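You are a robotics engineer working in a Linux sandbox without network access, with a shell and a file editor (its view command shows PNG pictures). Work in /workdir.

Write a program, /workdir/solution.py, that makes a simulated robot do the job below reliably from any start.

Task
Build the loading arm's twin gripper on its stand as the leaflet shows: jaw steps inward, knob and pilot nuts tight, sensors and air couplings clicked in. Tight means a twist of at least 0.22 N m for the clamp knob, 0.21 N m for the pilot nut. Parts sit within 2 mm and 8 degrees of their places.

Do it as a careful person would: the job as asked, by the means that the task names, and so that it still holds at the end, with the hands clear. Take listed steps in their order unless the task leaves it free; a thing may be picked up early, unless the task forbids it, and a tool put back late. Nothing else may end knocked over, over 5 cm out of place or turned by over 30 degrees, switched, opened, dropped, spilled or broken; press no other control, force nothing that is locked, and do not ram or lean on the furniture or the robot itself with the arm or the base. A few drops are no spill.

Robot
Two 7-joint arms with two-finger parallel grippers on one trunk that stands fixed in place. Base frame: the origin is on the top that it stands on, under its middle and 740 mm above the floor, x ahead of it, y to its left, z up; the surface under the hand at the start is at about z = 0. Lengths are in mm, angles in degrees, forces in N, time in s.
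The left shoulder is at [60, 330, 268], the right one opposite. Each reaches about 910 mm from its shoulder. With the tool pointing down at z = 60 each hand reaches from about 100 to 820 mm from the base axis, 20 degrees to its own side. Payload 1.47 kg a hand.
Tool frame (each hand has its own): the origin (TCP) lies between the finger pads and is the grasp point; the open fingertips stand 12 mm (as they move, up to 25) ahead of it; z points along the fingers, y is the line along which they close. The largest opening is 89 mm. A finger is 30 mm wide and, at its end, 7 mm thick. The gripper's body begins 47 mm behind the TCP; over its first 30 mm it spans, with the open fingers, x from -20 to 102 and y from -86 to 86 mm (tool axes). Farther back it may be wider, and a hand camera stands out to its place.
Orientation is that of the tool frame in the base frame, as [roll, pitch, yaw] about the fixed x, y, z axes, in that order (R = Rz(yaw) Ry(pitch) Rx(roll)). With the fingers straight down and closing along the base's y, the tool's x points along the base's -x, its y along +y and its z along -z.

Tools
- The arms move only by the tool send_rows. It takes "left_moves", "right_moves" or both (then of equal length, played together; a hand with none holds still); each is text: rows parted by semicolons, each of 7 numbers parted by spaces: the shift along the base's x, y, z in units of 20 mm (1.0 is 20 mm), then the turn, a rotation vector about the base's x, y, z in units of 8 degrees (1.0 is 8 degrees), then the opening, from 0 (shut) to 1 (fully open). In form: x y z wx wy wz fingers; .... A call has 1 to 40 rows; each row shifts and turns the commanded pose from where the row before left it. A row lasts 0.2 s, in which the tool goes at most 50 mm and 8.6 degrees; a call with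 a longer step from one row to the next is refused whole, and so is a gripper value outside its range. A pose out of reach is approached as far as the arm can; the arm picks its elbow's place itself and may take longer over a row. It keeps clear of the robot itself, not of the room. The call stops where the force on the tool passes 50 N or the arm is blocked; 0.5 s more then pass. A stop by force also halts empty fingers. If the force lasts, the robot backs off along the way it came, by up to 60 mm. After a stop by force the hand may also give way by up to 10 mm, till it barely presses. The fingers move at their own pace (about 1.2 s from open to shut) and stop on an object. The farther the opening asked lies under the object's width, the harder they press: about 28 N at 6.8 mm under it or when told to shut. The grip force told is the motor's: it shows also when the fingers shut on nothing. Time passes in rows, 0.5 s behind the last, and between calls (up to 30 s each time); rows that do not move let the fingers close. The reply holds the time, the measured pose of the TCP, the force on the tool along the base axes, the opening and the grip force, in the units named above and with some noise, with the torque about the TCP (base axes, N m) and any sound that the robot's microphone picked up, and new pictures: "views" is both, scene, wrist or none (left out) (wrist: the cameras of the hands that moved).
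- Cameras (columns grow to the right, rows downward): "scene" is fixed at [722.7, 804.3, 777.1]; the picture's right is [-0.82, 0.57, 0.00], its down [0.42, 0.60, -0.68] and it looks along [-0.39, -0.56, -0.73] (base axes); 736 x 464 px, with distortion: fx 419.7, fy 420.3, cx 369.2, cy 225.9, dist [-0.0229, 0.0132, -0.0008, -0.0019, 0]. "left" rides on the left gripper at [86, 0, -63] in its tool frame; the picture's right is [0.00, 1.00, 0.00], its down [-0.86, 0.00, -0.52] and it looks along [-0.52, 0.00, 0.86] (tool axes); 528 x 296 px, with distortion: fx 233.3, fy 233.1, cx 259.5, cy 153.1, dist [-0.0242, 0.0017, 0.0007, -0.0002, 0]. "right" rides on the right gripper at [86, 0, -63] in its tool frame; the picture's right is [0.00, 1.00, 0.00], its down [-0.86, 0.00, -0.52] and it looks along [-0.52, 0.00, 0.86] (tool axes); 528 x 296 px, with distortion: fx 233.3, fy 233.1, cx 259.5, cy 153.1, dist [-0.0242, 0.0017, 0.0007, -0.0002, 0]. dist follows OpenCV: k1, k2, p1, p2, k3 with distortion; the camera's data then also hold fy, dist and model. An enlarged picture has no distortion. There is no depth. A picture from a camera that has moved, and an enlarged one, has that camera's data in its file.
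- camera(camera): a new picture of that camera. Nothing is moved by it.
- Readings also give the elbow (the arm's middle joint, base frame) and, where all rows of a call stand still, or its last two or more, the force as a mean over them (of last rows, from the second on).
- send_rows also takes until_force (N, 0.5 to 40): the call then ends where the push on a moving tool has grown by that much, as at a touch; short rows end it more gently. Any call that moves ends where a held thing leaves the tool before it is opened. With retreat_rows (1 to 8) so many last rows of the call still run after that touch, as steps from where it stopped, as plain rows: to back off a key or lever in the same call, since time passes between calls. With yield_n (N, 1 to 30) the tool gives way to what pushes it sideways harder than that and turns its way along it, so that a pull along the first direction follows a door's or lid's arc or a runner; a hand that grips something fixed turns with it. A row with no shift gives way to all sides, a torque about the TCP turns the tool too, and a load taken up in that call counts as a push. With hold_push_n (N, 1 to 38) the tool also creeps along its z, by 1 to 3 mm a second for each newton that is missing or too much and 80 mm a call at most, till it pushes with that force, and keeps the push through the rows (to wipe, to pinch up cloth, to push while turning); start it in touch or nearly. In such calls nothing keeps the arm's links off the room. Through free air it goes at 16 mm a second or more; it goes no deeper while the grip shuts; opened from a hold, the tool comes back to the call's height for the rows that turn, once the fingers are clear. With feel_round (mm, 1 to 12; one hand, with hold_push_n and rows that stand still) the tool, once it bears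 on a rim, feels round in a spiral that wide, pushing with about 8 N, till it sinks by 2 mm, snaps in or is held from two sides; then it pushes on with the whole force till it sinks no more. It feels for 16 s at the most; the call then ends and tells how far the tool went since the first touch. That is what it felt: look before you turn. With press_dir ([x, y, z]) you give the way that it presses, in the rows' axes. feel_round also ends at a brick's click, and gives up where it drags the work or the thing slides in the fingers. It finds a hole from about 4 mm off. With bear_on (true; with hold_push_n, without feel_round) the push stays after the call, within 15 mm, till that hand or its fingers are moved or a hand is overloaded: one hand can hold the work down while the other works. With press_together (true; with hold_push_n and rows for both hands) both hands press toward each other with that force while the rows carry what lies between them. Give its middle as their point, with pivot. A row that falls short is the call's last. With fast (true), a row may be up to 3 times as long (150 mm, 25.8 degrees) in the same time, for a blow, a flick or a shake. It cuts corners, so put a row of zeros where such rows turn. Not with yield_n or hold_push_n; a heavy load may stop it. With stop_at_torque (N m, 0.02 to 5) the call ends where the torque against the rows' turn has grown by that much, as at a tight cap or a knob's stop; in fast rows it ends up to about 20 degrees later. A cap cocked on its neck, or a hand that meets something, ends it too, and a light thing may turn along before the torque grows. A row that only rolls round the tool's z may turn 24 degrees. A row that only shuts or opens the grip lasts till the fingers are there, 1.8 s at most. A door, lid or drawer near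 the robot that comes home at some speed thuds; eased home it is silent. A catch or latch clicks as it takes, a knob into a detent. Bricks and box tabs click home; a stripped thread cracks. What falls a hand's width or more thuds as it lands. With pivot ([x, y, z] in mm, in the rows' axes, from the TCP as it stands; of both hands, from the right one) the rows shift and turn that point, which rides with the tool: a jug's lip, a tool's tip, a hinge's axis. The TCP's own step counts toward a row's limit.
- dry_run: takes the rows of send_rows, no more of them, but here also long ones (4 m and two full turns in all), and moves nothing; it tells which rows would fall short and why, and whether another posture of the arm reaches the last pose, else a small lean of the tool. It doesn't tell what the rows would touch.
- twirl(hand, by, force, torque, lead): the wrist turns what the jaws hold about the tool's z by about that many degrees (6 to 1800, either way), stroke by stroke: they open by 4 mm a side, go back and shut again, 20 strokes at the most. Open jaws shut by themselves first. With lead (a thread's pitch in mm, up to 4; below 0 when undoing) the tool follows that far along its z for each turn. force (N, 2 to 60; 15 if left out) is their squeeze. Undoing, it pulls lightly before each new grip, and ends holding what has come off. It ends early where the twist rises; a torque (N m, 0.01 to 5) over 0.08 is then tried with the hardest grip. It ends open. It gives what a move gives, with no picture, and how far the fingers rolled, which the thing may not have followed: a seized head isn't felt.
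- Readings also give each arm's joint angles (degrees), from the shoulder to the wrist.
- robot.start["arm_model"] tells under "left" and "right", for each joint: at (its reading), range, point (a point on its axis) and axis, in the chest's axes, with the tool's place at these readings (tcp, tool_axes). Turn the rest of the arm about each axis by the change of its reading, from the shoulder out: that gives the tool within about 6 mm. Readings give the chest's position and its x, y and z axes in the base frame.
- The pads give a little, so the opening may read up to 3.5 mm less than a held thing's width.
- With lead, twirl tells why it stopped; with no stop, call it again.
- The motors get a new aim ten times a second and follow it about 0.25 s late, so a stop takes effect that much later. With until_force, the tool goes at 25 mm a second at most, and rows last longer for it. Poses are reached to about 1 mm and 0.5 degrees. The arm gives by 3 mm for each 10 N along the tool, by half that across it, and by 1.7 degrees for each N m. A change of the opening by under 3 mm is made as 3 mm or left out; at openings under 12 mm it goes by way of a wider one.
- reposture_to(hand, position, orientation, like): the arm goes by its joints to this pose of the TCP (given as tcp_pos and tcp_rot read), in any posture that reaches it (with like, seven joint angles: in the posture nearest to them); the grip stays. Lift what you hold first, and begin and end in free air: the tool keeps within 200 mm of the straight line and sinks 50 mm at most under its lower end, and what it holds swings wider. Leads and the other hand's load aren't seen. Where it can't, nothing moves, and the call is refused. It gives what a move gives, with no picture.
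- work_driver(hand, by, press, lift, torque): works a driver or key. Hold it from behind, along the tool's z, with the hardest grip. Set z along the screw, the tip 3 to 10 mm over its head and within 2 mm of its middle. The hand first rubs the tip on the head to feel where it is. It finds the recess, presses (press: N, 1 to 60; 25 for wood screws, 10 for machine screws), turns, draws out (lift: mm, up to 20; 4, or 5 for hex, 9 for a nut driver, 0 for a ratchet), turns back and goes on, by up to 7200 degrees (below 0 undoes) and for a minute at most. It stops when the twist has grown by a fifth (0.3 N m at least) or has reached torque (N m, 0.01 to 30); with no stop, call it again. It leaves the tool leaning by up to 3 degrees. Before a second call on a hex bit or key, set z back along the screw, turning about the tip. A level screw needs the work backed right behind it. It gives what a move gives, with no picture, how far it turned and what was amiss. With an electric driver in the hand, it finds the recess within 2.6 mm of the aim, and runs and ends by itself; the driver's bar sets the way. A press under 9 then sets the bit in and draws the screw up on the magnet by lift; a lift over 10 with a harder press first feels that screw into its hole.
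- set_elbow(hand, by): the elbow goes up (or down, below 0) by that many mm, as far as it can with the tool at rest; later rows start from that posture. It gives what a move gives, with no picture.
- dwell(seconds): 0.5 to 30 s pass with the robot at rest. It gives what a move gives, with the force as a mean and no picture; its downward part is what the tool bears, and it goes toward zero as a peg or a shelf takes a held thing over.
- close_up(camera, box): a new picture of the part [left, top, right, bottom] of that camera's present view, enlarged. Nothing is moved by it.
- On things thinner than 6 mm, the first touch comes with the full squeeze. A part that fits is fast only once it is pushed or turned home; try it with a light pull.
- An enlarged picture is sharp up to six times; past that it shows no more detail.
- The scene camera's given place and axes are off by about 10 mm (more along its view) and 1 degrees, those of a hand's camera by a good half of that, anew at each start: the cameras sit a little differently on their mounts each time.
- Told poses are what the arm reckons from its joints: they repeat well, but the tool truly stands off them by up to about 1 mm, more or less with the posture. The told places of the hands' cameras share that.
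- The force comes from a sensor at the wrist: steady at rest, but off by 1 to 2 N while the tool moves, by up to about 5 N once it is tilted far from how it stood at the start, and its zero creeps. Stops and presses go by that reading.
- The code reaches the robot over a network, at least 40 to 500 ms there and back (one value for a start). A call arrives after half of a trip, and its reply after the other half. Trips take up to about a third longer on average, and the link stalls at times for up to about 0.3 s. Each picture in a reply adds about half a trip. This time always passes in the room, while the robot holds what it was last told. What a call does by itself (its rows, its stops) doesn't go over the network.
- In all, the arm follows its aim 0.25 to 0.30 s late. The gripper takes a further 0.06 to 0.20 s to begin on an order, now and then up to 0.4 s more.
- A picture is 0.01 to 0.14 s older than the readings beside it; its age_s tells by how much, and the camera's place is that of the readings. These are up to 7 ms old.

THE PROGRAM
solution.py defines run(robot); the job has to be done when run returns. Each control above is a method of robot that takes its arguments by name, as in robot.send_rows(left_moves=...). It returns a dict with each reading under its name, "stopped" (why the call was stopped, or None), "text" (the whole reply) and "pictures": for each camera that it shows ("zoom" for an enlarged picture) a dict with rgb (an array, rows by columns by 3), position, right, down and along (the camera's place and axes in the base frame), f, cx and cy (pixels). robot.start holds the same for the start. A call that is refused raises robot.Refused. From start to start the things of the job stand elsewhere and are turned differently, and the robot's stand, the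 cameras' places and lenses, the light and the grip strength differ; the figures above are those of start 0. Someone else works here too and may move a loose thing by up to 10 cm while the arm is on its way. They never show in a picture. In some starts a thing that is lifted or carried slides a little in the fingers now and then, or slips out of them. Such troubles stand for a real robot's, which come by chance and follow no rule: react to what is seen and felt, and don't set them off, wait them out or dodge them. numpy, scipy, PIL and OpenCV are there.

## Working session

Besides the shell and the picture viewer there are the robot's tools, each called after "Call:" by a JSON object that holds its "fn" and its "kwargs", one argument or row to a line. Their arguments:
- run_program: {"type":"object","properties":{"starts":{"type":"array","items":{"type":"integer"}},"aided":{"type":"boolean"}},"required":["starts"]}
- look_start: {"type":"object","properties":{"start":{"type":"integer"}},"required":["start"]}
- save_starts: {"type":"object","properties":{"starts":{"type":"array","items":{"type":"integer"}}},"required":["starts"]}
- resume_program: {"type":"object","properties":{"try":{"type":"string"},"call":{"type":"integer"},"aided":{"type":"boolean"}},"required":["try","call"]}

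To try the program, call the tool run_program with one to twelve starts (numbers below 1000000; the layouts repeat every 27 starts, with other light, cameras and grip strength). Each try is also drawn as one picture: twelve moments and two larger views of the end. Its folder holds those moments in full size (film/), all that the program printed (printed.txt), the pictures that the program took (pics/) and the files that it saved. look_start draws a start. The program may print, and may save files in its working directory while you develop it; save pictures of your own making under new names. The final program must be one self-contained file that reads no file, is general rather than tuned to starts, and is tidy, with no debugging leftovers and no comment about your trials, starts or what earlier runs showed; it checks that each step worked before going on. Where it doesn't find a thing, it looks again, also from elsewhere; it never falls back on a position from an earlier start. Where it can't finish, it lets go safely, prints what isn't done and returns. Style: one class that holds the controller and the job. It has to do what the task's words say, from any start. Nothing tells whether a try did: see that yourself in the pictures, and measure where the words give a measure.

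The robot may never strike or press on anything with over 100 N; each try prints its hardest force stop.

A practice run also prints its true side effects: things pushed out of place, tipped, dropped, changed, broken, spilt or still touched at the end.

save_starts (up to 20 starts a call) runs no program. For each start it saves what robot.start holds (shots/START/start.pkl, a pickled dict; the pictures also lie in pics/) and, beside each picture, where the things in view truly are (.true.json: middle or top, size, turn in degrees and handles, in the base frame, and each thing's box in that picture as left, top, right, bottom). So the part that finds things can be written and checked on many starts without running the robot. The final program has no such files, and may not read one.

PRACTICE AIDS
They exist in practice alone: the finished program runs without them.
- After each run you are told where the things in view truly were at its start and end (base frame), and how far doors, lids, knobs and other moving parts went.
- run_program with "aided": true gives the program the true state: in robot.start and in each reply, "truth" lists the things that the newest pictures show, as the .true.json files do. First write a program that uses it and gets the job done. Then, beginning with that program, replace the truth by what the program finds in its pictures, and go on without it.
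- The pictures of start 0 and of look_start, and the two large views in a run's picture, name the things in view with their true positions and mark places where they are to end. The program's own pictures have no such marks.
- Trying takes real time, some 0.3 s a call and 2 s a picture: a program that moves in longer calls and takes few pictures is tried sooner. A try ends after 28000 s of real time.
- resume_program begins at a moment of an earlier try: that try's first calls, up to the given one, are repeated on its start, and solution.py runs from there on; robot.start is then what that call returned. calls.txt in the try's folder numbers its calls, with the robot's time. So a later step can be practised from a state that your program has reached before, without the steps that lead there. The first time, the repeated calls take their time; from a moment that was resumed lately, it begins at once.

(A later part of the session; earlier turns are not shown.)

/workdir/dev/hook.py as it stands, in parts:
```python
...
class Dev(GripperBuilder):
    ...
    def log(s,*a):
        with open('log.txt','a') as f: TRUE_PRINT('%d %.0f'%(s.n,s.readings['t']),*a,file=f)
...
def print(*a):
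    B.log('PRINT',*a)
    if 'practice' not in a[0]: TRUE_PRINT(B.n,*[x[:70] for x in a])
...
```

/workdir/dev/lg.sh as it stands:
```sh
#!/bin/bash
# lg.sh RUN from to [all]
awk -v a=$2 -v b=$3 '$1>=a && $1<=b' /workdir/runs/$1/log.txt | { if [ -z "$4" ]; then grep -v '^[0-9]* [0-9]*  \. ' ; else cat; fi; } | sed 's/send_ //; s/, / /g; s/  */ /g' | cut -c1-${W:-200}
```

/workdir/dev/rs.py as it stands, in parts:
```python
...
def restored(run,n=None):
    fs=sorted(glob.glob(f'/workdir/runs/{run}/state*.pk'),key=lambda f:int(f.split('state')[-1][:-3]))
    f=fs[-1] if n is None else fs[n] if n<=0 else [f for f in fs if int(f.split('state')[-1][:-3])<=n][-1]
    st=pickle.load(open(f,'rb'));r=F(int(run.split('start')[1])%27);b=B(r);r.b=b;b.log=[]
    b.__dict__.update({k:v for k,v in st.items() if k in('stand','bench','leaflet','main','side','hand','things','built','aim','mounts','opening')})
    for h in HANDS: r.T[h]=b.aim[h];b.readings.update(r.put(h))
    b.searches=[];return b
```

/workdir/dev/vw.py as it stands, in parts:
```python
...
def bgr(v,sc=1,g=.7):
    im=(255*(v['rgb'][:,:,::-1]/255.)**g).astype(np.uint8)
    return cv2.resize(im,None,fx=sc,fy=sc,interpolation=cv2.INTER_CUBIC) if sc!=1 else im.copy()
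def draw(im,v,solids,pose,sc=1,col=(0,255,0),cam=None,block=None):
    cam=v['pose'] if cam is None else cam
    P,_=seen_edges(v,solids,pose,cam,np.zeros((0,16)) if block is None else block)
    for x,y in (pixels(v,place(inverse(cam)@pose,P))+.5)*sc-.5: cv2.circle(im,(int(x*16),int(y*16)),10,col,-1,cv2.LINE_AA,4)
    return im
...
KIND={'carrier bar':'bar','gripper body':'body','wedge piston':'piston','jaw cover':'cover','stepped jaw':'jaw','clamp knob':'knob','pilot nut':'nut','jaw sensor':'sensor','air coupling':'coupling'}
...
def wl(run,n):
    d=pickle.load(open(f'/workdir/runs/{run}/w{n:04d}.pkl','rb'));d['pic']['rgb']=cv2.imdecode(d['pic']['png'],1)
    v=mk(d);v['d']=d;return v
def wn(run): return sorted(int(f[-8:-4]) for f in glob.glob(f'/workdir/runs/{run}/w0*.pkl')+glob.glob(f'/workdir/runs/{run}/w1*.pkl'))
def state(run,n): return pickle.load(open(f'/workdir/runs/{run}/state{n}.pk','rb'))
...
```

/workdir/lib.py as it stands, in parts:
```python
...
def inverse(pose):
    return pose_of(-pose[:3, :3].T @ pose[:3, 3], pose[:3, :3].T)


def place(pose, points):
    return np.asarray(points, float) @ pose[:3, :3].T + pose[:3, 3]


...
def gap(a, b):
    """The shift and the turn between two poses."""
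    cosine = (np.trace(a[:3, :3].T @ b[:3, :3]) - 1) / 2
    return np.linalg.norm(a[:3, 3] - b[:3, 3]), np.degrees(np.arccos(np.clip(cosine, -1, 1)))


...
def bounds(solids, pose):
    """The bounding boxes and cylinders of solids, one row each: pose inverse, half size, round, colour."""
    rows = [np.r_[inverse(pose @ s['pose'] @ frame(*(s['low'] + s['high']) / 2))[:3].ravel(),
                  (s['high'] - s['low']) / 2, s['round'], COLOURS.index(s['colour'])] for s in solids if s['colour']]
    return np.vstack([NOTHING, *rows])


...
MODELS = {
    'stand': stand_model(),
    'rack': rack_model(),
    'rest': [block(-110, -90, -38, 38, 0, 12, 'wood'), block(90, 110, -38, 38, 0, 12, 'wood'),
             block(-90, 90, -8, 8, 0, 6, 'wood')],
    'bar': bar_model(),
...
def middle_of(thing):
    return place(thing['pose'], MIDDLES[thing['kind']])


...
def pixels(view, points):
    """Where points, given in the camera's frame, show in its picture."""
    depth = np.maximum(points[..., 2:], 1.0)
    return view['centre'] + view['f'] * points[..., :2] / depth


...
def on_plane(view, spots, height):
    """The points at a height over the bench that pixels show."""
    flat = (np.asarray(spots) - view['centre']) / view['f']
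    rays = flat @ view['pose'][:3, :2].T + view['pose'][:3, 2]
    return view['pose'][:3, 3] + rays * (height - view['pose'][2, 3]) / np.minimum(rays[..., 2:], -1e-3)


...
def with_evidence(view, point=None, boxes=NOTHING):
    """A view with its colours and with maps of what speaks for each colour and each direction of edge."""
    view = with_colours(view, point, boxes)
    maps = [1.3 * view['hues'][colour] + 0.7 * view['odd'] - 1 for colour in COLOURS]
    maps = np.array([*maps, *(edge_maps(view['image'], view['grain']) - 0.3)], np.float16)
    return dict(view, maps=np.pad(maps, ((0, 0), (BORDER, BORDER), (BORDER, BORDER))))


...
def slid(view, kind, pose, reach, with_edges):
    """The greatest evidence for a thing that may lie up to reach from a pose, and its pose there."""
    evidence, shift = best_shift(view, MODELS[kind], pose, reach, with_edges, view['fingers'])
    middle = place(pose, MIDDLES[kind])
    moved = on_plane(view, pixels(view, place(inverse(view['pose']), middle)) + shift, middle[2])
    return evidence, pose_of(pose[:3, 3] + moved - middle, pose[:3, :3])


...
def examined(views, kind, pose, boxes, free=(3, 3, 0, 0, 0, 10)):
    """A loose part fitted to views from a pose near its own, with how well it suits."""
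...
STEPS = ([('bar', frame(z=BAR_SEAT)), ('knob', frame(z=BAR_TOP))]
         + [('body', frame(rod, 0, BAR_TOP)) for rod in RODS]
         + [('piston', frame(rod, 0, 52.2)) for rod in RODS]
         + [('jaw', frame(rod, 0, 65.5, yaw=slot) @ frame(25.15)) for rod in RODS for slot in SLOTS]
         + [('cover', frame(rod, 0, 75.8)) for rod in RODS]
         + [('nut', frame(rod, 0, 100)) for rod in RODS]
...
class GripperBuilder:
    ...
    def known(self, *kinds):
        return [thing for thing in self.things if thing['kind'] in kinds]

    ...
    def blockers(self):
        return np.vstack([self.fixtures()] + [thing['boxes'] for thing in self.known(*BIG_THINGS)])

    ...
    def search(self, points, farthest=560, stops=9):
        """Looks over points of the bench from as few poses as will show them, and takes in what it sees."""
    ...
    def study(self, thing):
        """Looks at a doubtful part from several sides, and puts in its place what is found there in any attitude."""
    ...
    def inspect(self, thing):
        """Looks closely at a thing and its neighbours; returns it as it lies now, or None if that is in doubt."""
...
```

View /workdir/v/a.png

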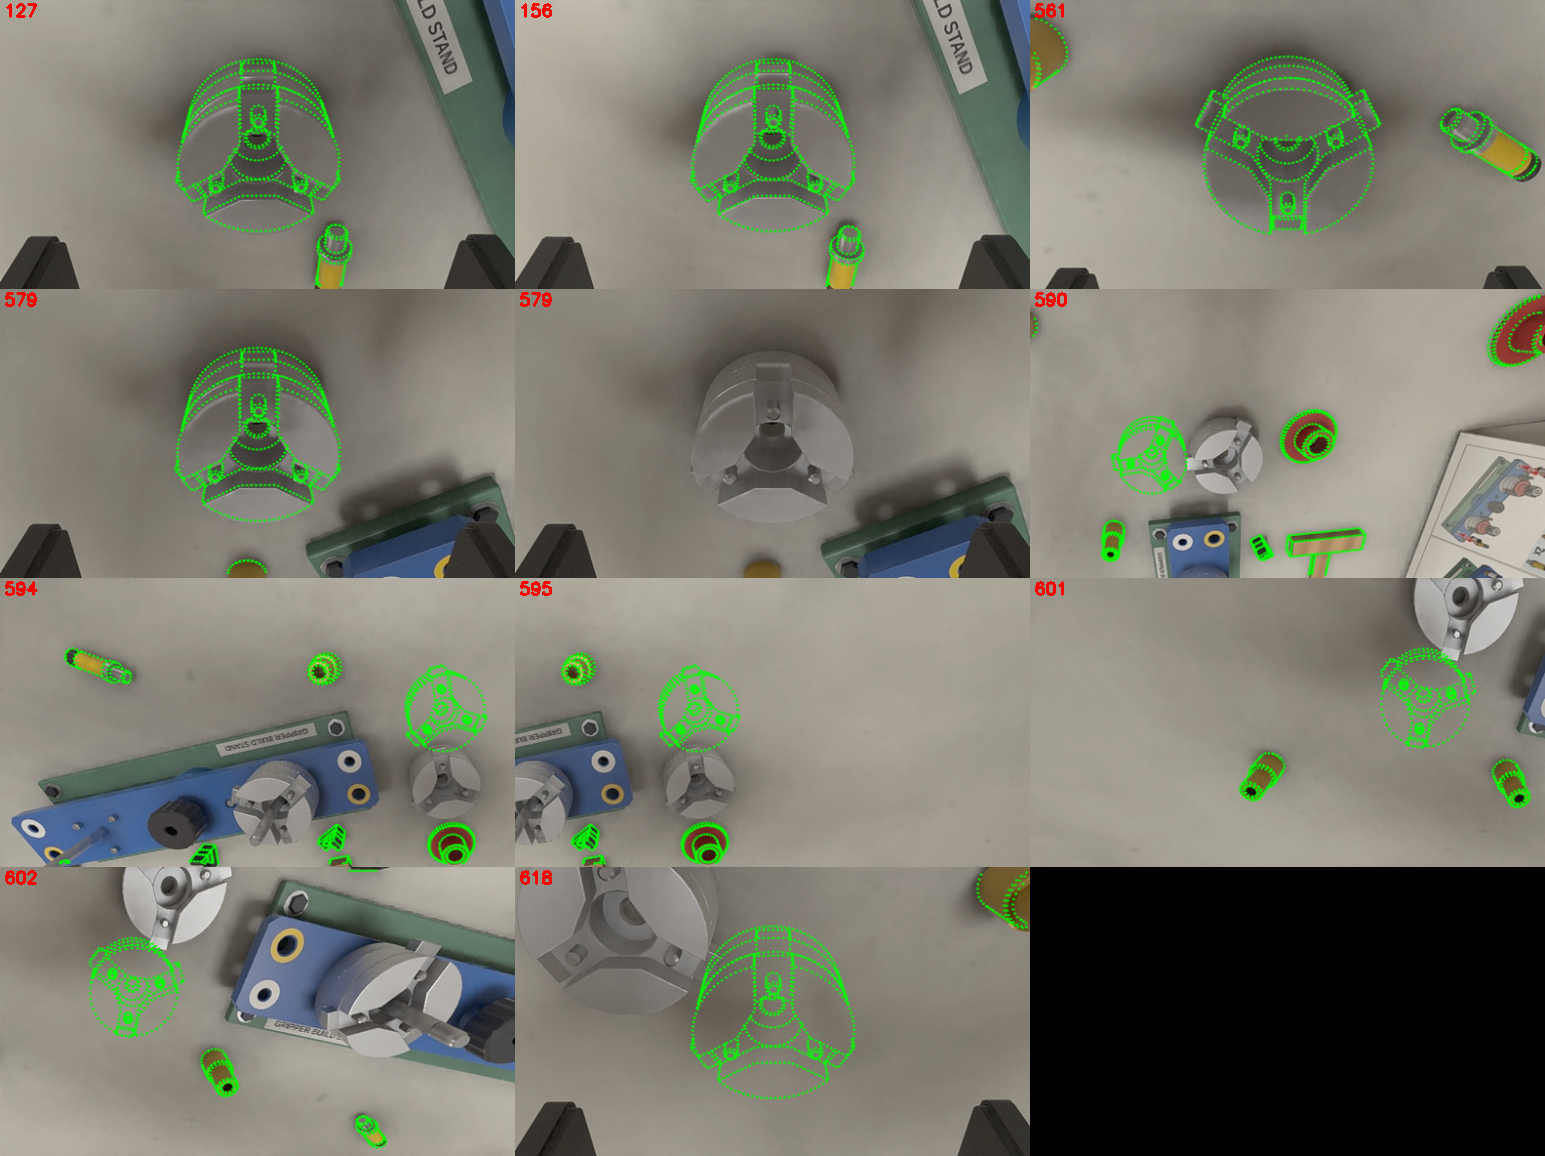

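```bash
cd /workdir && grep -H "INSPECT.*None" runs/019*/log.txt | grep -v start4/ | cut -c10-260; W=330 dev/lg.sh 019_start3 350 850 | grep -v "NOWAY\|CHOOSE" | sed "s/{'rack.*//"
```

```text
start11/log.txt:416 1226 INSPECT cover[-366  285   12] y135 t0 e0.77 c0.96 <T 73 t0> -> None cover[-341  359   12] y134 t0 e0.55 c0.99? <T 6 t0>
start3/log.txt:150 486 INSPECT body[ -51 -187   18] y152 t0 e0.65 c0.82 <T 1 t0> -> None body[-188 -108   18] y87 t0 e0.66 c0.85 <T 3 t0>
start3/log.txt:499 1280 INSPECT nut[233  -5  12] y-15 t3 e0.58 c0.33 <T 217 t90> -> None 
start7/log.txt:111 227 INSPECT knob[311 302  16] y44 t0 e0.64 c0.99 <T 61 t11> -> None cover[-416  150   17] y-58 t119 e0.58 c0.89? <T 7 t0>
start8/log.txt:383 988 INSPECT sensor[300 243   8] y-31 t93 e0.65 c0.73 <T 503 t0> -> None nut[354 127  11] y135 t0 e0.52 c0.85? <T 412 t0>
350 981 STAND [1.05 0.18 0.28] 0.07
350 981 CHECK cover 0
350 981 STEP 5 nut real 2285 cpu 262
354 992 INSPECT nut[ 53 -130 11] y44 t0 e0.63 c0.89 <T 1 t0> -> nut[ 52 -130 11] y44 t0 e0.65 c0.48 <T 0 t0>
354 992 GRASP right nut direct cost 35 lean 0 open 37 w27 [ 312.8 -397.8 31.3]
358 1003 DROP nut [ 52. -131. 74.]
360 1006 LOSE ('nut' 'was dropped for practice') [ 52. -131. 100.]
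360 1006 PRINT Setback: the nut was dropped for practice.
362 1010 STEP 5 nut real 2335 cpu 267
374 1024 SEARCH right 113 from 362 cpu 8 
374 1024 nut[ 38 -104 14] y-152 t90 e0.51 c0.52? <T 2 t90>; nut[156 -26 13] y44 t0 e0.00 c0.00? <T 140 t90>; nut[222 -5 8] y44 t0 e0.00 c0.00? <T 208 t90>
387 1056 STUDY from 374 cpu 4 nut[ 38 -104 14] y-152 t90 e0.51 c0.52? <T 2 t90> => nut[156 -26 13] y44 t0 e0.00 c0.00? <T 140 t90>; nut[222 -5 8] y44 t0 e0.00 c0.00? <T 208 t90>
398 1081 STUDY from 387 cpu 3 nut[156 -26 13] y44 t0 e0.00 c0.00? <T 140 t90> => nut[222 -5 8] y44 t0 e0.00 c0.00? <T 208 t90>
409 1103 STUDY from 398 cpu 2 nut[222 -5 8] y44 t0 e0.00 c0.00? <T 208 t90> => 
454 1169 SEARCH right 450 from 409 cpu 25 
454 1169 rack[301 95 8] y0 t0 e0.72 c0.00; cover[-403 169 12] y44 t0 e0.77 c0.93 <T 1 t0>; jaw[340 212 15] y69 t0 e0.72 c0.87 <T 2 t0>; jaw[273 394 15] y-134 t0 e0.73 c0.80 <T 3 t0>; rest[ 1 142 6] y0 t0 e0.65 c0.00; jaw[-3 82 15] y128 t0 e0.68 c0.86 <T 1 t0>; jaw[153 213 15] y-26 t0 e0.90 c0.93 <T 1 t0>; jaw[ 179 -196 15] y19 t
468 1216 STUDY from 454 cpu 3 nut[233 -6 11] y44 t0 e0.57 c0.85? <T 217 t90> => nut[ 40 -103 11] y44 t0 e0.53 c0.46? <T 4 t90>; nut[697 90 19] y0 t50 e0.39 c0.64? <T 686 t90>; nut[233 -5 12] y-15 t3 e0.58 c0.33 <T 217 t90>
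481 1239 STUDY from 468 cpu 5 nut[ 40 -103 11] y44 t0 e0.53 c0.46? <T 4 t90> => nut[697 90 19] y0 t50 e0.39 c0.64? <T 686 t90>; nut[233 -5 12] y-15 t3 e0.58 c0.33 <T 217 t90>
496 1268 STUDY from 481 cpu 4 nut[697 90 19] y0 t50 e0.39 c0.64? <T 686 t90> => nut[233 -5 12] y-15 t3 e0.58 c0.33 <T 217 t90>
499 1280 INSPECT nut[233 -5 12] y-15 t3 e0.58 c0.33 <T 217 t90> -> None 
512 1298 SEARCH right 112 from 499 cpu 11 
512 1298 nut[233 -5 11] y44 t0 e0.55 c0.81? <T 218 t90>; nut[ 43 -102 14] y-60 t90 e0.54 c0.42? <T 4 t90>; nut[340 117 23] y44 t0 e0.00 c0.00? <T 373 t90>
522 1325 STUDY from 512 cpu 3 nut[233 -5 11] y44 t0 e0.55 c0.81? <T 218 t90> => nut[ 43 -102 14] y-60 t90 e0.54 c0.42? <T 4 t90>; nut[340 117 23] y44 t0 e0.00 c0.00? <T 373 t90>
531 1342 STUDY from 522 cpu 3 nut[ 43 -102 14] y-60 t90 e0.54 c0.42? <T 4 t90> => nut[340 117 23] y44 t0 e0.00 c0.00? <T 373 t90>
541 1361 STUDY from 531 cpu 7 nut[340 117 23] y44 t0 e0.00 c0.00? <T 373 t90> => 
566 1408 CAL left [0.7 4.2 5.9] [ 367.6 -268.4 -0.1] -44.84
588 1437 SEARCH left 450 from 566 cpu 14 
588 1437 rack[301 95 8] y0 t0 e0.72 c0.00; jaw[273 394 15] y-134 t0 e0.73 c0.80 <T 3 t0>; rest[ 1 142 6] y0 t0 e0.65 c0.00; jaw[153 213 15] y-26 t0 e0.90 c0.93 <T 1 t0>; jaw[ 179 -196 15] y19 t0 e0.75 c0.91 <T 1 t0>; piston[-251 165 23] y44 t0 e0.68 c0.78 <T 1 t0>; coupling[ 88 -181 8] y176 t93 e0.75 c0.48; coupling[511 37 8] y-
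602 1479 STUDY from 588 cpu 4 nut[ 41 -100 14] y16 t90 e0.45 c0.51? <T 5 t90> => nut[-48 17 43] y44 t0 e0.00 c0.00? <T 152 t90>; nut[-39 -8 68] y44 t0 e0.00 c0.00? <T 135 t90>
612 1497 STUDY from 602 cpu 5 nut[-48 17 43] y44 t0 e0.00 c0.00? <T 152 t90> => nut[-39 -8 68] y44 t0 e0.00 c0.00? <T 135 t90>
622 1516 STUDY from 612 cpu 2 nut[-39 -8 68] y44 t0 e0.00 c0.00? <T 135 t90> => 
671 1592 SEARCH right 450 from 625 cpu 28 
671 1592 rack[301 95 8] y0 t0 e0.72 c0.00; rest[ 1 142 6] y0 t0 e0.65 c0.00; jaw[ 179 -196 15] y19 t0 e0.75 c0.91 <T 1 t0>; piston[-251 165 23] y44 t0 e0.68 c0.78 <T 1 t0>; coupling[ 88 -181 8] y176 t93 e0.75 c0.48; jaw[195 46 15] y-131 t0 e0.75 c0.90 <T 1 t0>; sensor[200 -94 8] y105 t93 e0.63 c0.67 <T 1 t93>; coupling[511 37 8]
678 1629 STUDY from 671 cpu 3 nut[703 83 8] y44 t0 e0.00 c0.00? <T 690 t90> => nut[ 705 -225 8] y44 t0 e0.00 c0.00? <T 677 t90>
688 1647 STUDY from 678 cpu 4 nut[ 705 -225 8] y44 t0 e0.00 c0.00? <T 677 t90> => 
732 1717 SEARCH left 450 from 692 cpu 15 
732 1717 rack[301 95 8] y0 t0 e0.72 c0.00; rest[ 1 142 6] y0 t0 e0.65 c0.00; jaw[ 179 -196 15] y19 t0 e0.75 c0.91 <T 1 t0>; piston[-251 165 23] y44 t0 e0.68 c0.78 <T 1 t0>; coupling[ 88 -181 8] y176 t93 e0.75 c0.48; jaw[195 46 15] y-131 t0 e0.75 c0.90 <T 1 t0>; sensor[200 -94 8] y105 t93 e0.63 c0.67 <T 1 t93>; coupling[511 37 8]
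746 1760 STUDY from 732 cpu 2 nut[ 38 -101 14] y118 t90 e0.51 c0.55? <T 4 t90> => nut[-19 -25 43] y44 t0 e0.00 c0.00? <T 102 t90>
756 1776 STUDY from 746 cpu 2 nut[-19 -25 43] y44 t0 e0.00 c0.00? <T 102 t90> => 
806 1858 SEARCH right 450 from 759 cpu 23 
806 1858 rack[301 95 8] y0 t0 e0.72 c0.00; rest[ 1 142 6] y0 t0 e0.65 c0.00; piston[-251 165 23] y44 t0 e0.68 c0.78 <T 1 t0>; coupling[ 88 -181 8] y176 t93 e0.75 c0.48; jaw[195 46 15] y-131 t0 e0.75 c0.90 <T 1 t0>; jaw[153 213 15] y-26 t0 e0.73 c0.92 <T 1 t0>; jaw[274 391 15] y-133 t0 e0.72 c0.87 <T 1 t0>; sensor[200 -93 8] y108
816 1896 STUDY from 806 cpu 2 nut[233 -6 11] y44 t0 e0.68 c0.66? <T 217 t90> => nut[349 123 13] y44 t0 e0.00 c0.00? <T 384 t90>; nut[-162 17 33] y44 t0 e0.00 c0.00? <T 236 t90>; nut[233 -6 11] y44 t0 e0.68 c0.66 <T 217 t90>
827 1918 STUDY from 816 cpu 6 nut[349 123 13] y44 t0 e0.00 c0.00? <T 384 t90> => nut[-162 17 33] y44 t0 e0.00 c0.00? <T 236 t90>; nut[233 -6 11] y44 t0 e0.68 c0.66 <T 217 t90>
837 1940 STUDY from 827 cpu 2 nut[-162 17 33] y44 t0 e0.00 c0.00? <T 236 t90> => nut[233 -6 11] y44 t0 e0.68 c0.66 <T 217 t90>
843 1956 INSPECT nut[233 -6 11] y44 t0 e0.68 c0.66 <T 217 t90> -> nut[232 -6 11] y44 t0 e0.61 c0.77 <T 216 t90>
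843 1956 GRASP right nut direct cost 36 lean 0 open 37 w27 [ 528. -436.2 31.3]
849 1976 PRINT Not fitted: nut coupling sensor cover nut coupling sensor piston piston jaw jaw jaw jaw jaw jaw.
```

```bash
cd /workdir && ./py - <<'EOF'
from vw import *
run='019_start3'
ns=[n for n in wn(run) if 375<=n<=387 or 513<=n<=522 or 497<=n<=499 or 590<=n<=602]
print(ns)
ims=[]
for n in ns:
    v=wl(run,n);e=with_evidence(v,on_plane(v,np.array([264,148]),12))
    a=cv2.resize(bgr(v),(396,222));h=cv2.resize(np.uint8(255*np.dstack([e['hues']['grey'],e['odd'],e['hues']['white']])),(396,222))
    cv2.putText(a,str(n),(4,16),0,.55,(0,0,255),2);ims+=[a,h]
while len(ims)%4: ims.append(0*ims[0])
cv2.imwrite('v/a.png',np.vstack([np.hstack(ims[i:i+4]) for i in range(0,len(ims),4)]))
EOF
```

```text
[377, 381, 387, 499, 515, 519, 522, 591, 597, 602]
```

View /workdir/v/a.png

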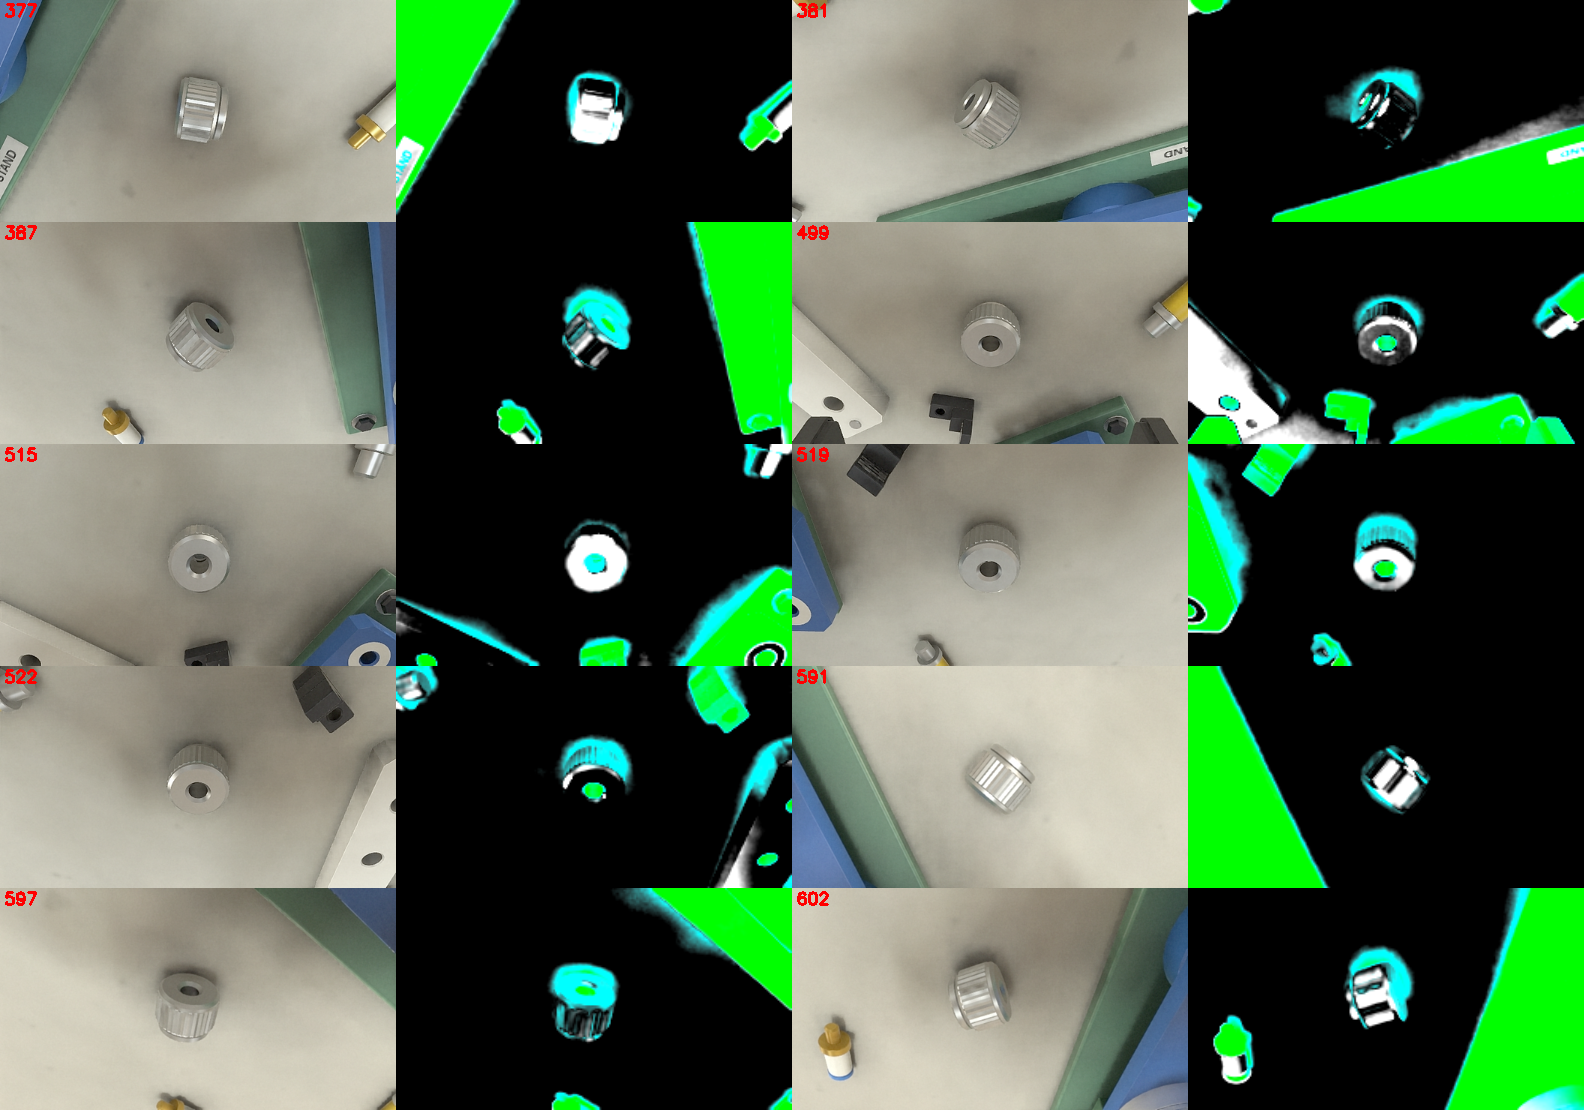

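```bash
cd /workdir && sed -n 1,58p src/b_models.py && ./py - <<'EOF'
from vw import *
run='019_start3'
ims=[]
for n in (377,381,387,591,597,602,499,519):
    v=wl(run,n);a=bgr(v,3,1.2);c=(792,460);ims.append(a[c[1]-200:c[1]+200,c[0]-195:c[0]+195])
cv2.imwrite('v/a.png',np.vstack([np.hstack(ims[i:i+4]) for i in range(0,len(ims),4)]))
EOF
```

```text
# ---------------------------------------------------------------- the things of the job

BAR_SEAT = 28.0             # heights over the bench, on the stand
BAR_TOP = 40.0
RODS = (-85.0, 85.0)
SLOTS = (90.0, 210.0, 330.0)
SOCKET_X, SOCKET_Y = 146.0, 15.0
RACK_TOP = 15.5
RACK_HOLES = {'sensor': (-60.0, -20.0), 'coupling': (20.0, 60.0)}


def polar(radius, angle):
    return radius * np.cos(np.radians(angle)), radius * np.sin(np.radians(angle))


def stand_model():
    solids = [block(-149.6, 149.6, -47.7, 47.7, 0, 10, 'green'), post(30, 10, 27.4, 'blue'),
              post(4, 28, 56, 'grey', chamfer=1), block(-120.3, -29.9, -45.8, -34.4, 10, 10.1, 'white'),
              post(4, 28, 39, 'grey', -36, chamfer=1), post(3, 28, 39, 'grey', 36, chamfer=1)]
    for side in (frame(), frame(yaw=180)):
        solids += [block(29, 140, -8, 8, 10, 27.7, 'green', side),
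                   block(106.2, 129.8, -23.8, 23.8, 10, 27.7, 'green', side)]
    return solids


def bar_model():
    solids = [block(-161.8, 161.8, -28.9, 28.9, 0, 11.9, 'blue', corner=5),
              hole(4.3, 0, 11.9), hole(4.2, 0, 11.9, -36), hole(3.2, 0, 11.9, 36)]
    for rod in RODS:
        solids.append(post(4, 11.9, 85.8, 'grey', rod, chamfer=1))
        solids += [post(2.7, 11.9, 17.4, 'grey', rod + x, y, 0.8) for x, y in (polar(20, a) for a in SLOTS)]
    for x in (-SOCKET_X, SOCKET_X):
        solids += [post(9.6, 11.9, 12, 'yellow', x, SOCKET_Y), hole(5.25, 0, 12, x, SOCKET_Y),
                   post(9.6, 11.9, 12, 'white', x, -SOCKET_Y), hole(3.75, 0, 12, x, -SOCKET_Y)]
    return solids


def body_model():
    solids = [lathe([(29, 0), (29, 12), (29, 25.4)], 'grey')]
    land = [polar(29, a) for a in np.linspace(-47, 47, 14)] + [polar(13.2, 30.5), polar(13.2, -30.5)]
    for angle in SLOTS:
        solids += [prism(land, 25.4, 35.6, 'grey', frame(yaw=angle + 60)),
                   block(27.5, 34, -5.8, 5.8, 17.6, 25.4, 'grey', frame(yaw=angle)),
                   post(2.45, 25.4, 33.6, 'grey', *polar(18.55, angle), 0.8)]
    return solids + [hole(11, 12, 25.4, chamfer=0), hole(4.4, 0, 12)]


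def rack_model():
    holes = [hole(radius, 3, RACK_TOP, x, chamfer=0.5)
             for kind, radius in (('sensor', 5.2), ('coupling', 3.65)) for x in RACK_HOLES[kind]]
    return [block(-85, 85, -18, 18, 0, RACK_TOP, 'white', corner=4)] + holes


MODELS = {
    'stand': stand_model(),
    'rack': rack_model(),
    'rest': [block(-110, -90, -38, 38, 0, 12, 'wood'), block(90, 110, -38, 38, 0, 12, 'wood'),
             block(-90, 90, -8, 8, 0, 6, 'wood')],
```

View /workdir/v/a.png

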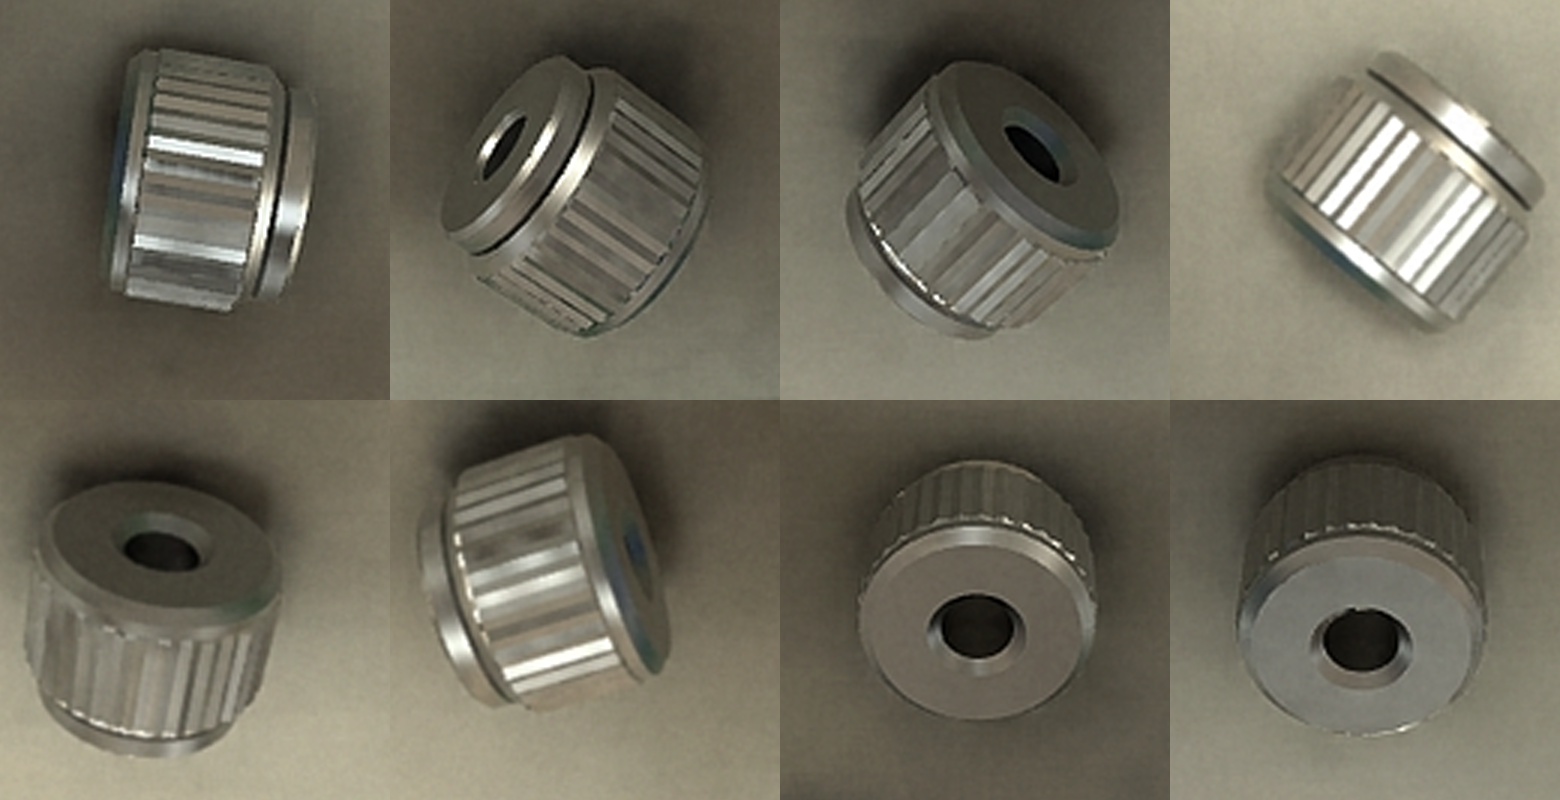

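```bash
cd /workdir && sed -n 75,233p src/a_geometry.py
```

```text
def unit(vector):
    return vector / (np.linalg.norm(vector, axis=-1, keepdims=True) + 1e-12)


def blend(start, end, share):
    return nudged(start, share * np.r_[end[:3, 3] - start[:3, 3], turn_vector(end[:3, :3] @ start[:3, :3].T)])


def line(start, end, stride=40.0, swing=8.0):
    """Poses on the straight way from start (left out) to end."""
    shift, angle = gap(start, end)
    count = max(1, int(np.ceil(max(shift / stride, angle / swing))))
    return [blend(start, end, (i + 1) / count) for i in range(count)]


# ---------------------------------------------------------------- solids

COLOURS = ('black', 'grey', 'white', 'yellow', 'red', 'blue', 'green', 'wood')
NOTHING = np.zeros((0, 17))


def lathe(profile, colour, x=0.0, y=0.0, pose=None):
    """A turned solid given by (radius, height) pairs; without a colour it is a hole."""
    profile = np.array(profile, float)
    radius, low, high = profile[:, 0].max(), profile[0, 1], profile[-1, 1]
    ring = np.exp(1j * np.linspace(0, 2 * np.pi, 16, endpoint=False))
    corners = [(r * c.real, r * c.imag, z) for r, z in profile for c in ring]
    return dict(round=True, shape=profile, colour=colour, corners=np.array(corners),
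                pose=frame(x, y) if pose is None else pose,
                low=np.array([-radius, -radius, low]), high=np.array([radius, radius, high]))


def prism(outline, low, high, colour, pose=None):
    """A solid raised from a convex, anticlockwise outline."""
    outline = np.array(outline, float)
    corners = np.array([(x, y, z) for z in (low, high) for x, y in outline])
    return dict(round=False, shape=outline, colour=colour, corners=corners,
                pose=frame() if pose is None else pose, low=corners.min(0), high=corners.max(0))


def block(x0, x1, y0, y1, low, high, colour, pose=None, corner=0.0):
    outline = [(x0 + corner, y0), (x1 - corner, y0), (x1, y0 + corner), (x1, y1 - corner),
               (x1 - corner, y1), (x0 + corner, y1), (x0, y1 - corner), (x0, y0 + corner)]
    return prism(outline if corner else outline[::2], low, high, colour, pose)


def post(radius, low, high, colour, x=0.0, y=0.0, chamfer=0.0):
    top = [(radius, high - chamfer), (radius - chamfer, high)] if chamfer else [(radius, high)]
    return lathe([(radius, low)] + top, colour, x, y)


def hole(radius, low, high, x=0.0, y=0.0, chamfer=0.7):
    return post(radius, low, high, None, x, y) if not chamfer else lathe(
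        [(radius, low), (radius, high - chamfer), (radius + chamfer, high)], None, x, y)


def bounds(solids, pose):
    """The bounding boxes and cylinders of solids, one row each: pose inverse, half size, round, colour."""
    rows = [np.r_[inverse(pose @ s['pose'] @ frame(*(s['low'] + s['high']) / 2))[:3].ravel(),
                  (s['high'] - s['low']) / 2, s['round'], COLOURS.index(s['colour'])] for s in solids if s['colour']]
    return np.vstack([NOTHING, *rows])


def grown(boxes, margin):
    return boxes + np.r_[np.zeros(12), margin, margin, margin, 0, 0]


def in_bounds_axes(boxes, points):
    maps = boxes[:, :12].reshape(-1, 3, 4)
    return points @ maps[:, :, :3].transpose(0, 2, 1) + maps[:, None, :, 3]


def distances(boxes, points):
    """The signed distance from each bounding shape (rows) to each point (columns)."""
    local = np.abs(in_bounds_axes(boxes, points))
    rounds = boxes[:, 15] > 0
    local[rounds, :, 0] = np.hypot(local[rounds, :, 0], local[rounds, :, 1])
    local[rounds, :, 1] = -1e3
    local -= boxes[:, None, 12:15]
    return np.linalg.norm(np.maximum(local, 0), axis=2) + np.minimum(local.max(2), 0)


def hidden_by(boxes, points, eye):
    """Which points have one of the bounding shapes between them and the eye."""
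    if not len(boxes) or not len(points):
        return np.zeros(len(points), bool)
    start = in_bounds_axes(boxes, points)
    way = in_bounds_axes(boxes, eye[None]) - start + 1e-9
    half = boxes[:, None, 12:15]
    ends = np.stack([(-half - start) / way, (half - start) / way])
    enter, leave = ends.min(0).max(2), ends.max(0).min(2)
    a, b = (way[..., :2] ** 2).sum(2), (start[..., :2] * way[..., :2]).sum(2)
    root = np.sqrt(np.maximum(b * b - a * ((start[..., :2] ** 2).sum(2) - half[..., 0] ** 2), 0))
    rounds = boxes[:, 15:16] > 0
    enter = np.where(rounds, np.maximum(enter, (-b - root) / a), enter)
    leave = np.where(rounds, np.minimum(leave, (-b + root) / a), leave)
    return (np.minimum(leave, 1) - np.maximum(enter, 0) > 0.006).any(0)


def within(solids, points, skin=0.15):
    """Which points lie in the material of a model; holes count after the solids before them."""
    full = np.zeros(len(points), bool)
    for solid in solids:
        margin = skin if solid['colour'] else -skin
        local = place(inverse(solid['pose']), points)
        near = np.flatnonzero(((local > solid['low'] + margin)
                               & (local < solid['high'] - margin)).all(1))
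        local, shape = local[near], solid['shape']
        if solid['round']:
            hit = np.hypot(*local[:, :2].T) < np.interp(local[:, 2], *shape.T[::-1]) - margin
        else:
            inward = unit(np.roll(shape, -1, 0) - shape)[:, ::-1] * [-1, 1]
            hit = (local[:, :2] @ inward.T - (shape * inward).sum(1) > margin).all(1)
        full[near[hit]] = bool(solid['colour'])
    return full


def edge_points(solids, eye, spacing):
    """Points on the edges and outlines of a model that the eye sees, and their directions."""
    points, directions = [], []
    for solid in solids:
        shape, lines, arcs = solid['shape'], [], []
        if solid['round']:
            x, y, z = place(inverse(solid['pose']), eye)
            for radius, height in shape:
                count = max(10, int(2 * np.pi * radius / spacing))
                ring = np.exp(2j * np.pi * np.arange(count) / count)
                arcs.append(np.c_[radius * ring.real, radius * ring.imag, np.full(count, height),
                                  -ring.imag, ring.real, np.zeros(count)])
            for (r0, z0), (r1, z1) in zip(shape, shape[1:]):
                cosine = (r0 + (r1 - r0) * (z - z0) / (z1 - z0)) / (np.hypot(x, y) + 1e-9)
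                if solid['colour'] and abs(cosine) < 1:
                    for angle in np.arctan2(y, x) + np.arccos(cosine) * np.array([1, -1]):
                        c, s = np.cos(angle), np.sin(angle)
                        lines.append((r0 * c, r0 * s, z0, r1 * c, r1 * s, z1))
        else:
            low, high = solid['low'][2], solid['high'][2]
            sides = unit(np.roll(shape, -1, 0) - shape)
            for a, b, bend in zip(shape, np.roll(shape, -1, 0), (sides * np.roll(sides, 1, 0)).sum(1)):
                lines += [(*a, low, *b, low), (*a, high, *b, high)] + [(*a, low, *a, high)] * int(bend < 0.8)
        if lines:
            start, way = np.hsplit(np.array(lines), 2)
            way = way - start
            counts = np.round(np.linalg.norm(way, axis=1) / spacing).astype(int)
            index = np.repeat(np.arange(len(lines)), counts)
            share = (np.arange(len(index)) - (np.cumsum(counts) - counts)[index] + 0.5) / counts[index]
            arcs.append(np.c_[start[index] + share[:, None] * way[index], unit(way[index])])
        found = np.vstack(arcs)
        points.append(place(solid['pose'], found[:, :3]))
        directions.append(found[:, 3:] @ solid['pose'][:3, :3].T)
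    points, directions = np.vstack(points), np.vstack(directions)
    for steps in (np.array([0.4, 0.9, 1.6, 2.6]), np.r_[4:20:2.0, 20:64:4.0]):
        rays = points[:, None] + steps[:, None] * unit(eye - points)[:, None]
        seen = ~within(solids, rays.reshape(-1, 3)).reshape(-1, len(steps)).any(1)
        points, directions = points[seen], directions[seen]
    return points, directions
```

```bash
cd /workdir
cat > dev/st.py <<'EOF'
# offline replay of studies and inspections
from vw import *
import re,os,time
class Fake(GripperBuilder):
    def __init__(s,run,n):
        fs=sorted(int(f.split('state')[-1][:-3]) for f in glob.glob(f'/workdir/runs/{run}/state*.pk'))
        s.__dict__.update(state(run,max([f for f in fs if f<=n] or fs[:1])));s.run_=run
        s.things=[dict(t,boxes=bounds(MODELS[t['kind']],t['pose'])) for t in wl(run,n)['d']['things']]
        for t in s.things:
            for k,x in dict(sure=True,studied=False,edges=0,range=np.inf).items(): t.setdefault(k,x)
        s.lost=[]
    def to_fit(s):
        left=[k for k,_ in STEPS]
        for k,_ in s.built: left.remove(k)
        return [s.kind]+[k for i,k in enumerate(left) if i!=left.index(s.kind)]
def cases(prefix,what):
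    for run in sorted(glob.glob('/workdir/runs/%s*'%prefix),key=lambda r:(r.split('/')[-1][:3],int(r.split('start')[1]))):
        name=run.split('/')[-1];W=wn(name)
        if not os.path.exists(run+'/log.txt'): continue
        for l in open(run+'/log.txt'):
            w=l.split()
            if len(w)>3 and w[2]==what:
                n=int(w[0]);m=re.search(r'(\w+)\[([-\d ]+)\]',l)
                ns=[x for x in W if int(w[4])<x<=n] if what=='STUDY' else [n]
                if ns and m: yield name,n,m.group(1),np.array(m.group(2).split(),float),ns,l.strip()
def pick(B,kind,p):
    B.kind=kind;return min(B.known(kind),key=lambda t:np.linalg.norm(place(inverse(B.stand),middle_of(t))-p))
def true_of(v,t):
    tr=[(np.linalg.norm(np.array(x['centre'])-middle_of(t)),x) for x in v['d'].get('truth',()) if KIND.get(x['name'])==t['kind']]
    return min(tr,key=lambda e:e[0]) if tr else (999,{})
def crop(v,point,things,size=130,mm=46):
    im=bgr(v,2);
    for t in things: draw(im,v,MODELS[t['kind']],t['pose'],2)
    q=place(inverse(v['pose']),point);c=pixels(v,q)*2;r=v['f']*2*mm/q[2]/1.3
    M=np.array([[size/2/r,0,size/2-c[0]*size/2/r],[0,size/2/r,size/2-c[1]*size/2/r]])
    return cv2.warpAffine(cv2.GaussianBlur(im,(0,0),max(.01,r/size*.7)),M,(size,size))
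def sheet(ims,cols,f='/workdir/v/a.png'):
    ims=list(ims)
    while len(ims)%cols: ims.append(0*ims[0])
    cv2.imwrite(f,np.vstack([np.hstack(ims[i:i+cols]) for i in range(0,len(ims),cols)]))
def redo_study(run,n,kind,p,ns):
    B=Fake(run,ns[0]);t=pick(B,kind,p);views=[wl(run,x) for x in ns];B.views_round=lambda point:views
    before=list(B.things);B.study(t);new=[x for x in B.things if not any(x is b for b in before)]
    return B,t,views,new
def redo_inspect(run,n,kind,p,ns):
    B=Fake(run,n);t=pick(B,kind,p);v=wl(run,n);B.look=lambda *a,**k:v
    return B,t,[v],B.inspect(t)
EOF
./py - <<'EOF'
from st import *
import collections
print(collections.Counter(c[2] for c in cases('019','STUDY')),collections.Counter(c[2] for c in cases('019','INSPECT')))
for run,n in (('019_start4',127),('019_start3',150),('019_start3',499)):
    c=[c for c in cases(run,'INSPECT') if c[1]==n][0]
    B=Fake(run,n);t=pick(B,c[2],c[3]);v=with_evidence(wl(run,n),middle_of(t),B.blockers())
    for p in (t['pose'],slid(v,t['kind'],t['pose'],5,True)[1]):
        e=examined([v],t['kind'],p,B.blockers());print(run,n,gap(p,t['pose']),gap(e['pose'],t['pose']),e['edges'],e['colour'],e['evidence'])
for run in ('019_start0','019_start2','019_start13','019_start8'):
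    v=wl(run,wn(run)[-1]);print(run,[x for x in v['d']['truth'] if 'nut' in x['name']])
EOF
```

```text
Counter({'nut': 38, 'jaw': 27, 'body': 23, 'knob': 18, 'cover': 12, 'coupling': 10, 'sensor': 6, 'piston': 5}) Counter({'body': 53, 'jaw': 49, 'cover': 24, 'coupling': 21, 'nut': 19, 'knob': 16, 'sensor': 12, 'piston': 12, 'bar': 11})
019_start4 127 (np.float64(0.0), np.float64(0.0)) (np.float64(1.6935361719635262), np.float64(0.4734159787467255)) 0.5347279904595176 -0.27983924089495676 -287.0144461092892
019_start4 127 (np.float64(1.8042759788728953), np.float64(0.0)) (np.float64(1.720781796218236), np.float64(0.4696917201481119)) 0.536280028080186 -0.279942964826071 -296.5467283000066
019_start3 150 (np.float64(0.0), np.float64(0.0)) (np.float64(1.5664625066437852), np.float64(0.1076253459648384)) 0.5637049898319779 -0.10442213072544998 284.0469881023097
019_start3 150 (np.float64(1.5273965040568729), np.float64(0.0)) (np.float64(1.6083393686617), np.float64(0.13369718221154972)) 0.5645913426392382 -0.10546915031028707 291.6462380317128
019_start3 499 (np.float64(0.0), np.float64(0.0)) (np.float64(0.6046051474266299), np.float64(0.6606521248492152)) 0.5195886486994991 -0.17075926385617063 86.37517704247357
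019_start3 499 (np.float64(0.8986537676544261), np.float64(0.0)) (np.float64(0.5665748112591755), np.float64(0.857926457808239)) 0.41948288831171177 -0.1163633610727505 88.35475315523162
019_start0 [{'name': 'pilot nut', 'centre': [24.0, -175.0, 11.0], 'size': [28.0, 28.0, 22.0], 'yaw': -10.0, 'tilt': 0, 'foot_top_z': [0.0, 22.0]}]
019_start2 [{'name': 'pilot nut', 'centre': [308.0, 208.0, 111.0], 'size': [28.0, 28.0, 22.0], 'yaw': -97.0, 'tilt': 0, 'foot_top_z': [100.0, 122.0]}]
019_start13 [{'name': 'pilot nut', 'centre': [427.0, 258.0, 111.0], 'size': [28.0, 28.0, 22.0], 'yaw': 15.0, 'tilt': 0, 'foot_top_z': [100.0, 122.0]}]
019_start8 [{'name': 'pilot nut', 'centre': [546.0, 120.0, 16.0], 'size': [28.0, 28.0, 22.0], 'yaw': 17.0, 'tilt': 36, 'foot_top_z': [-4.0, 36.0]}]
```

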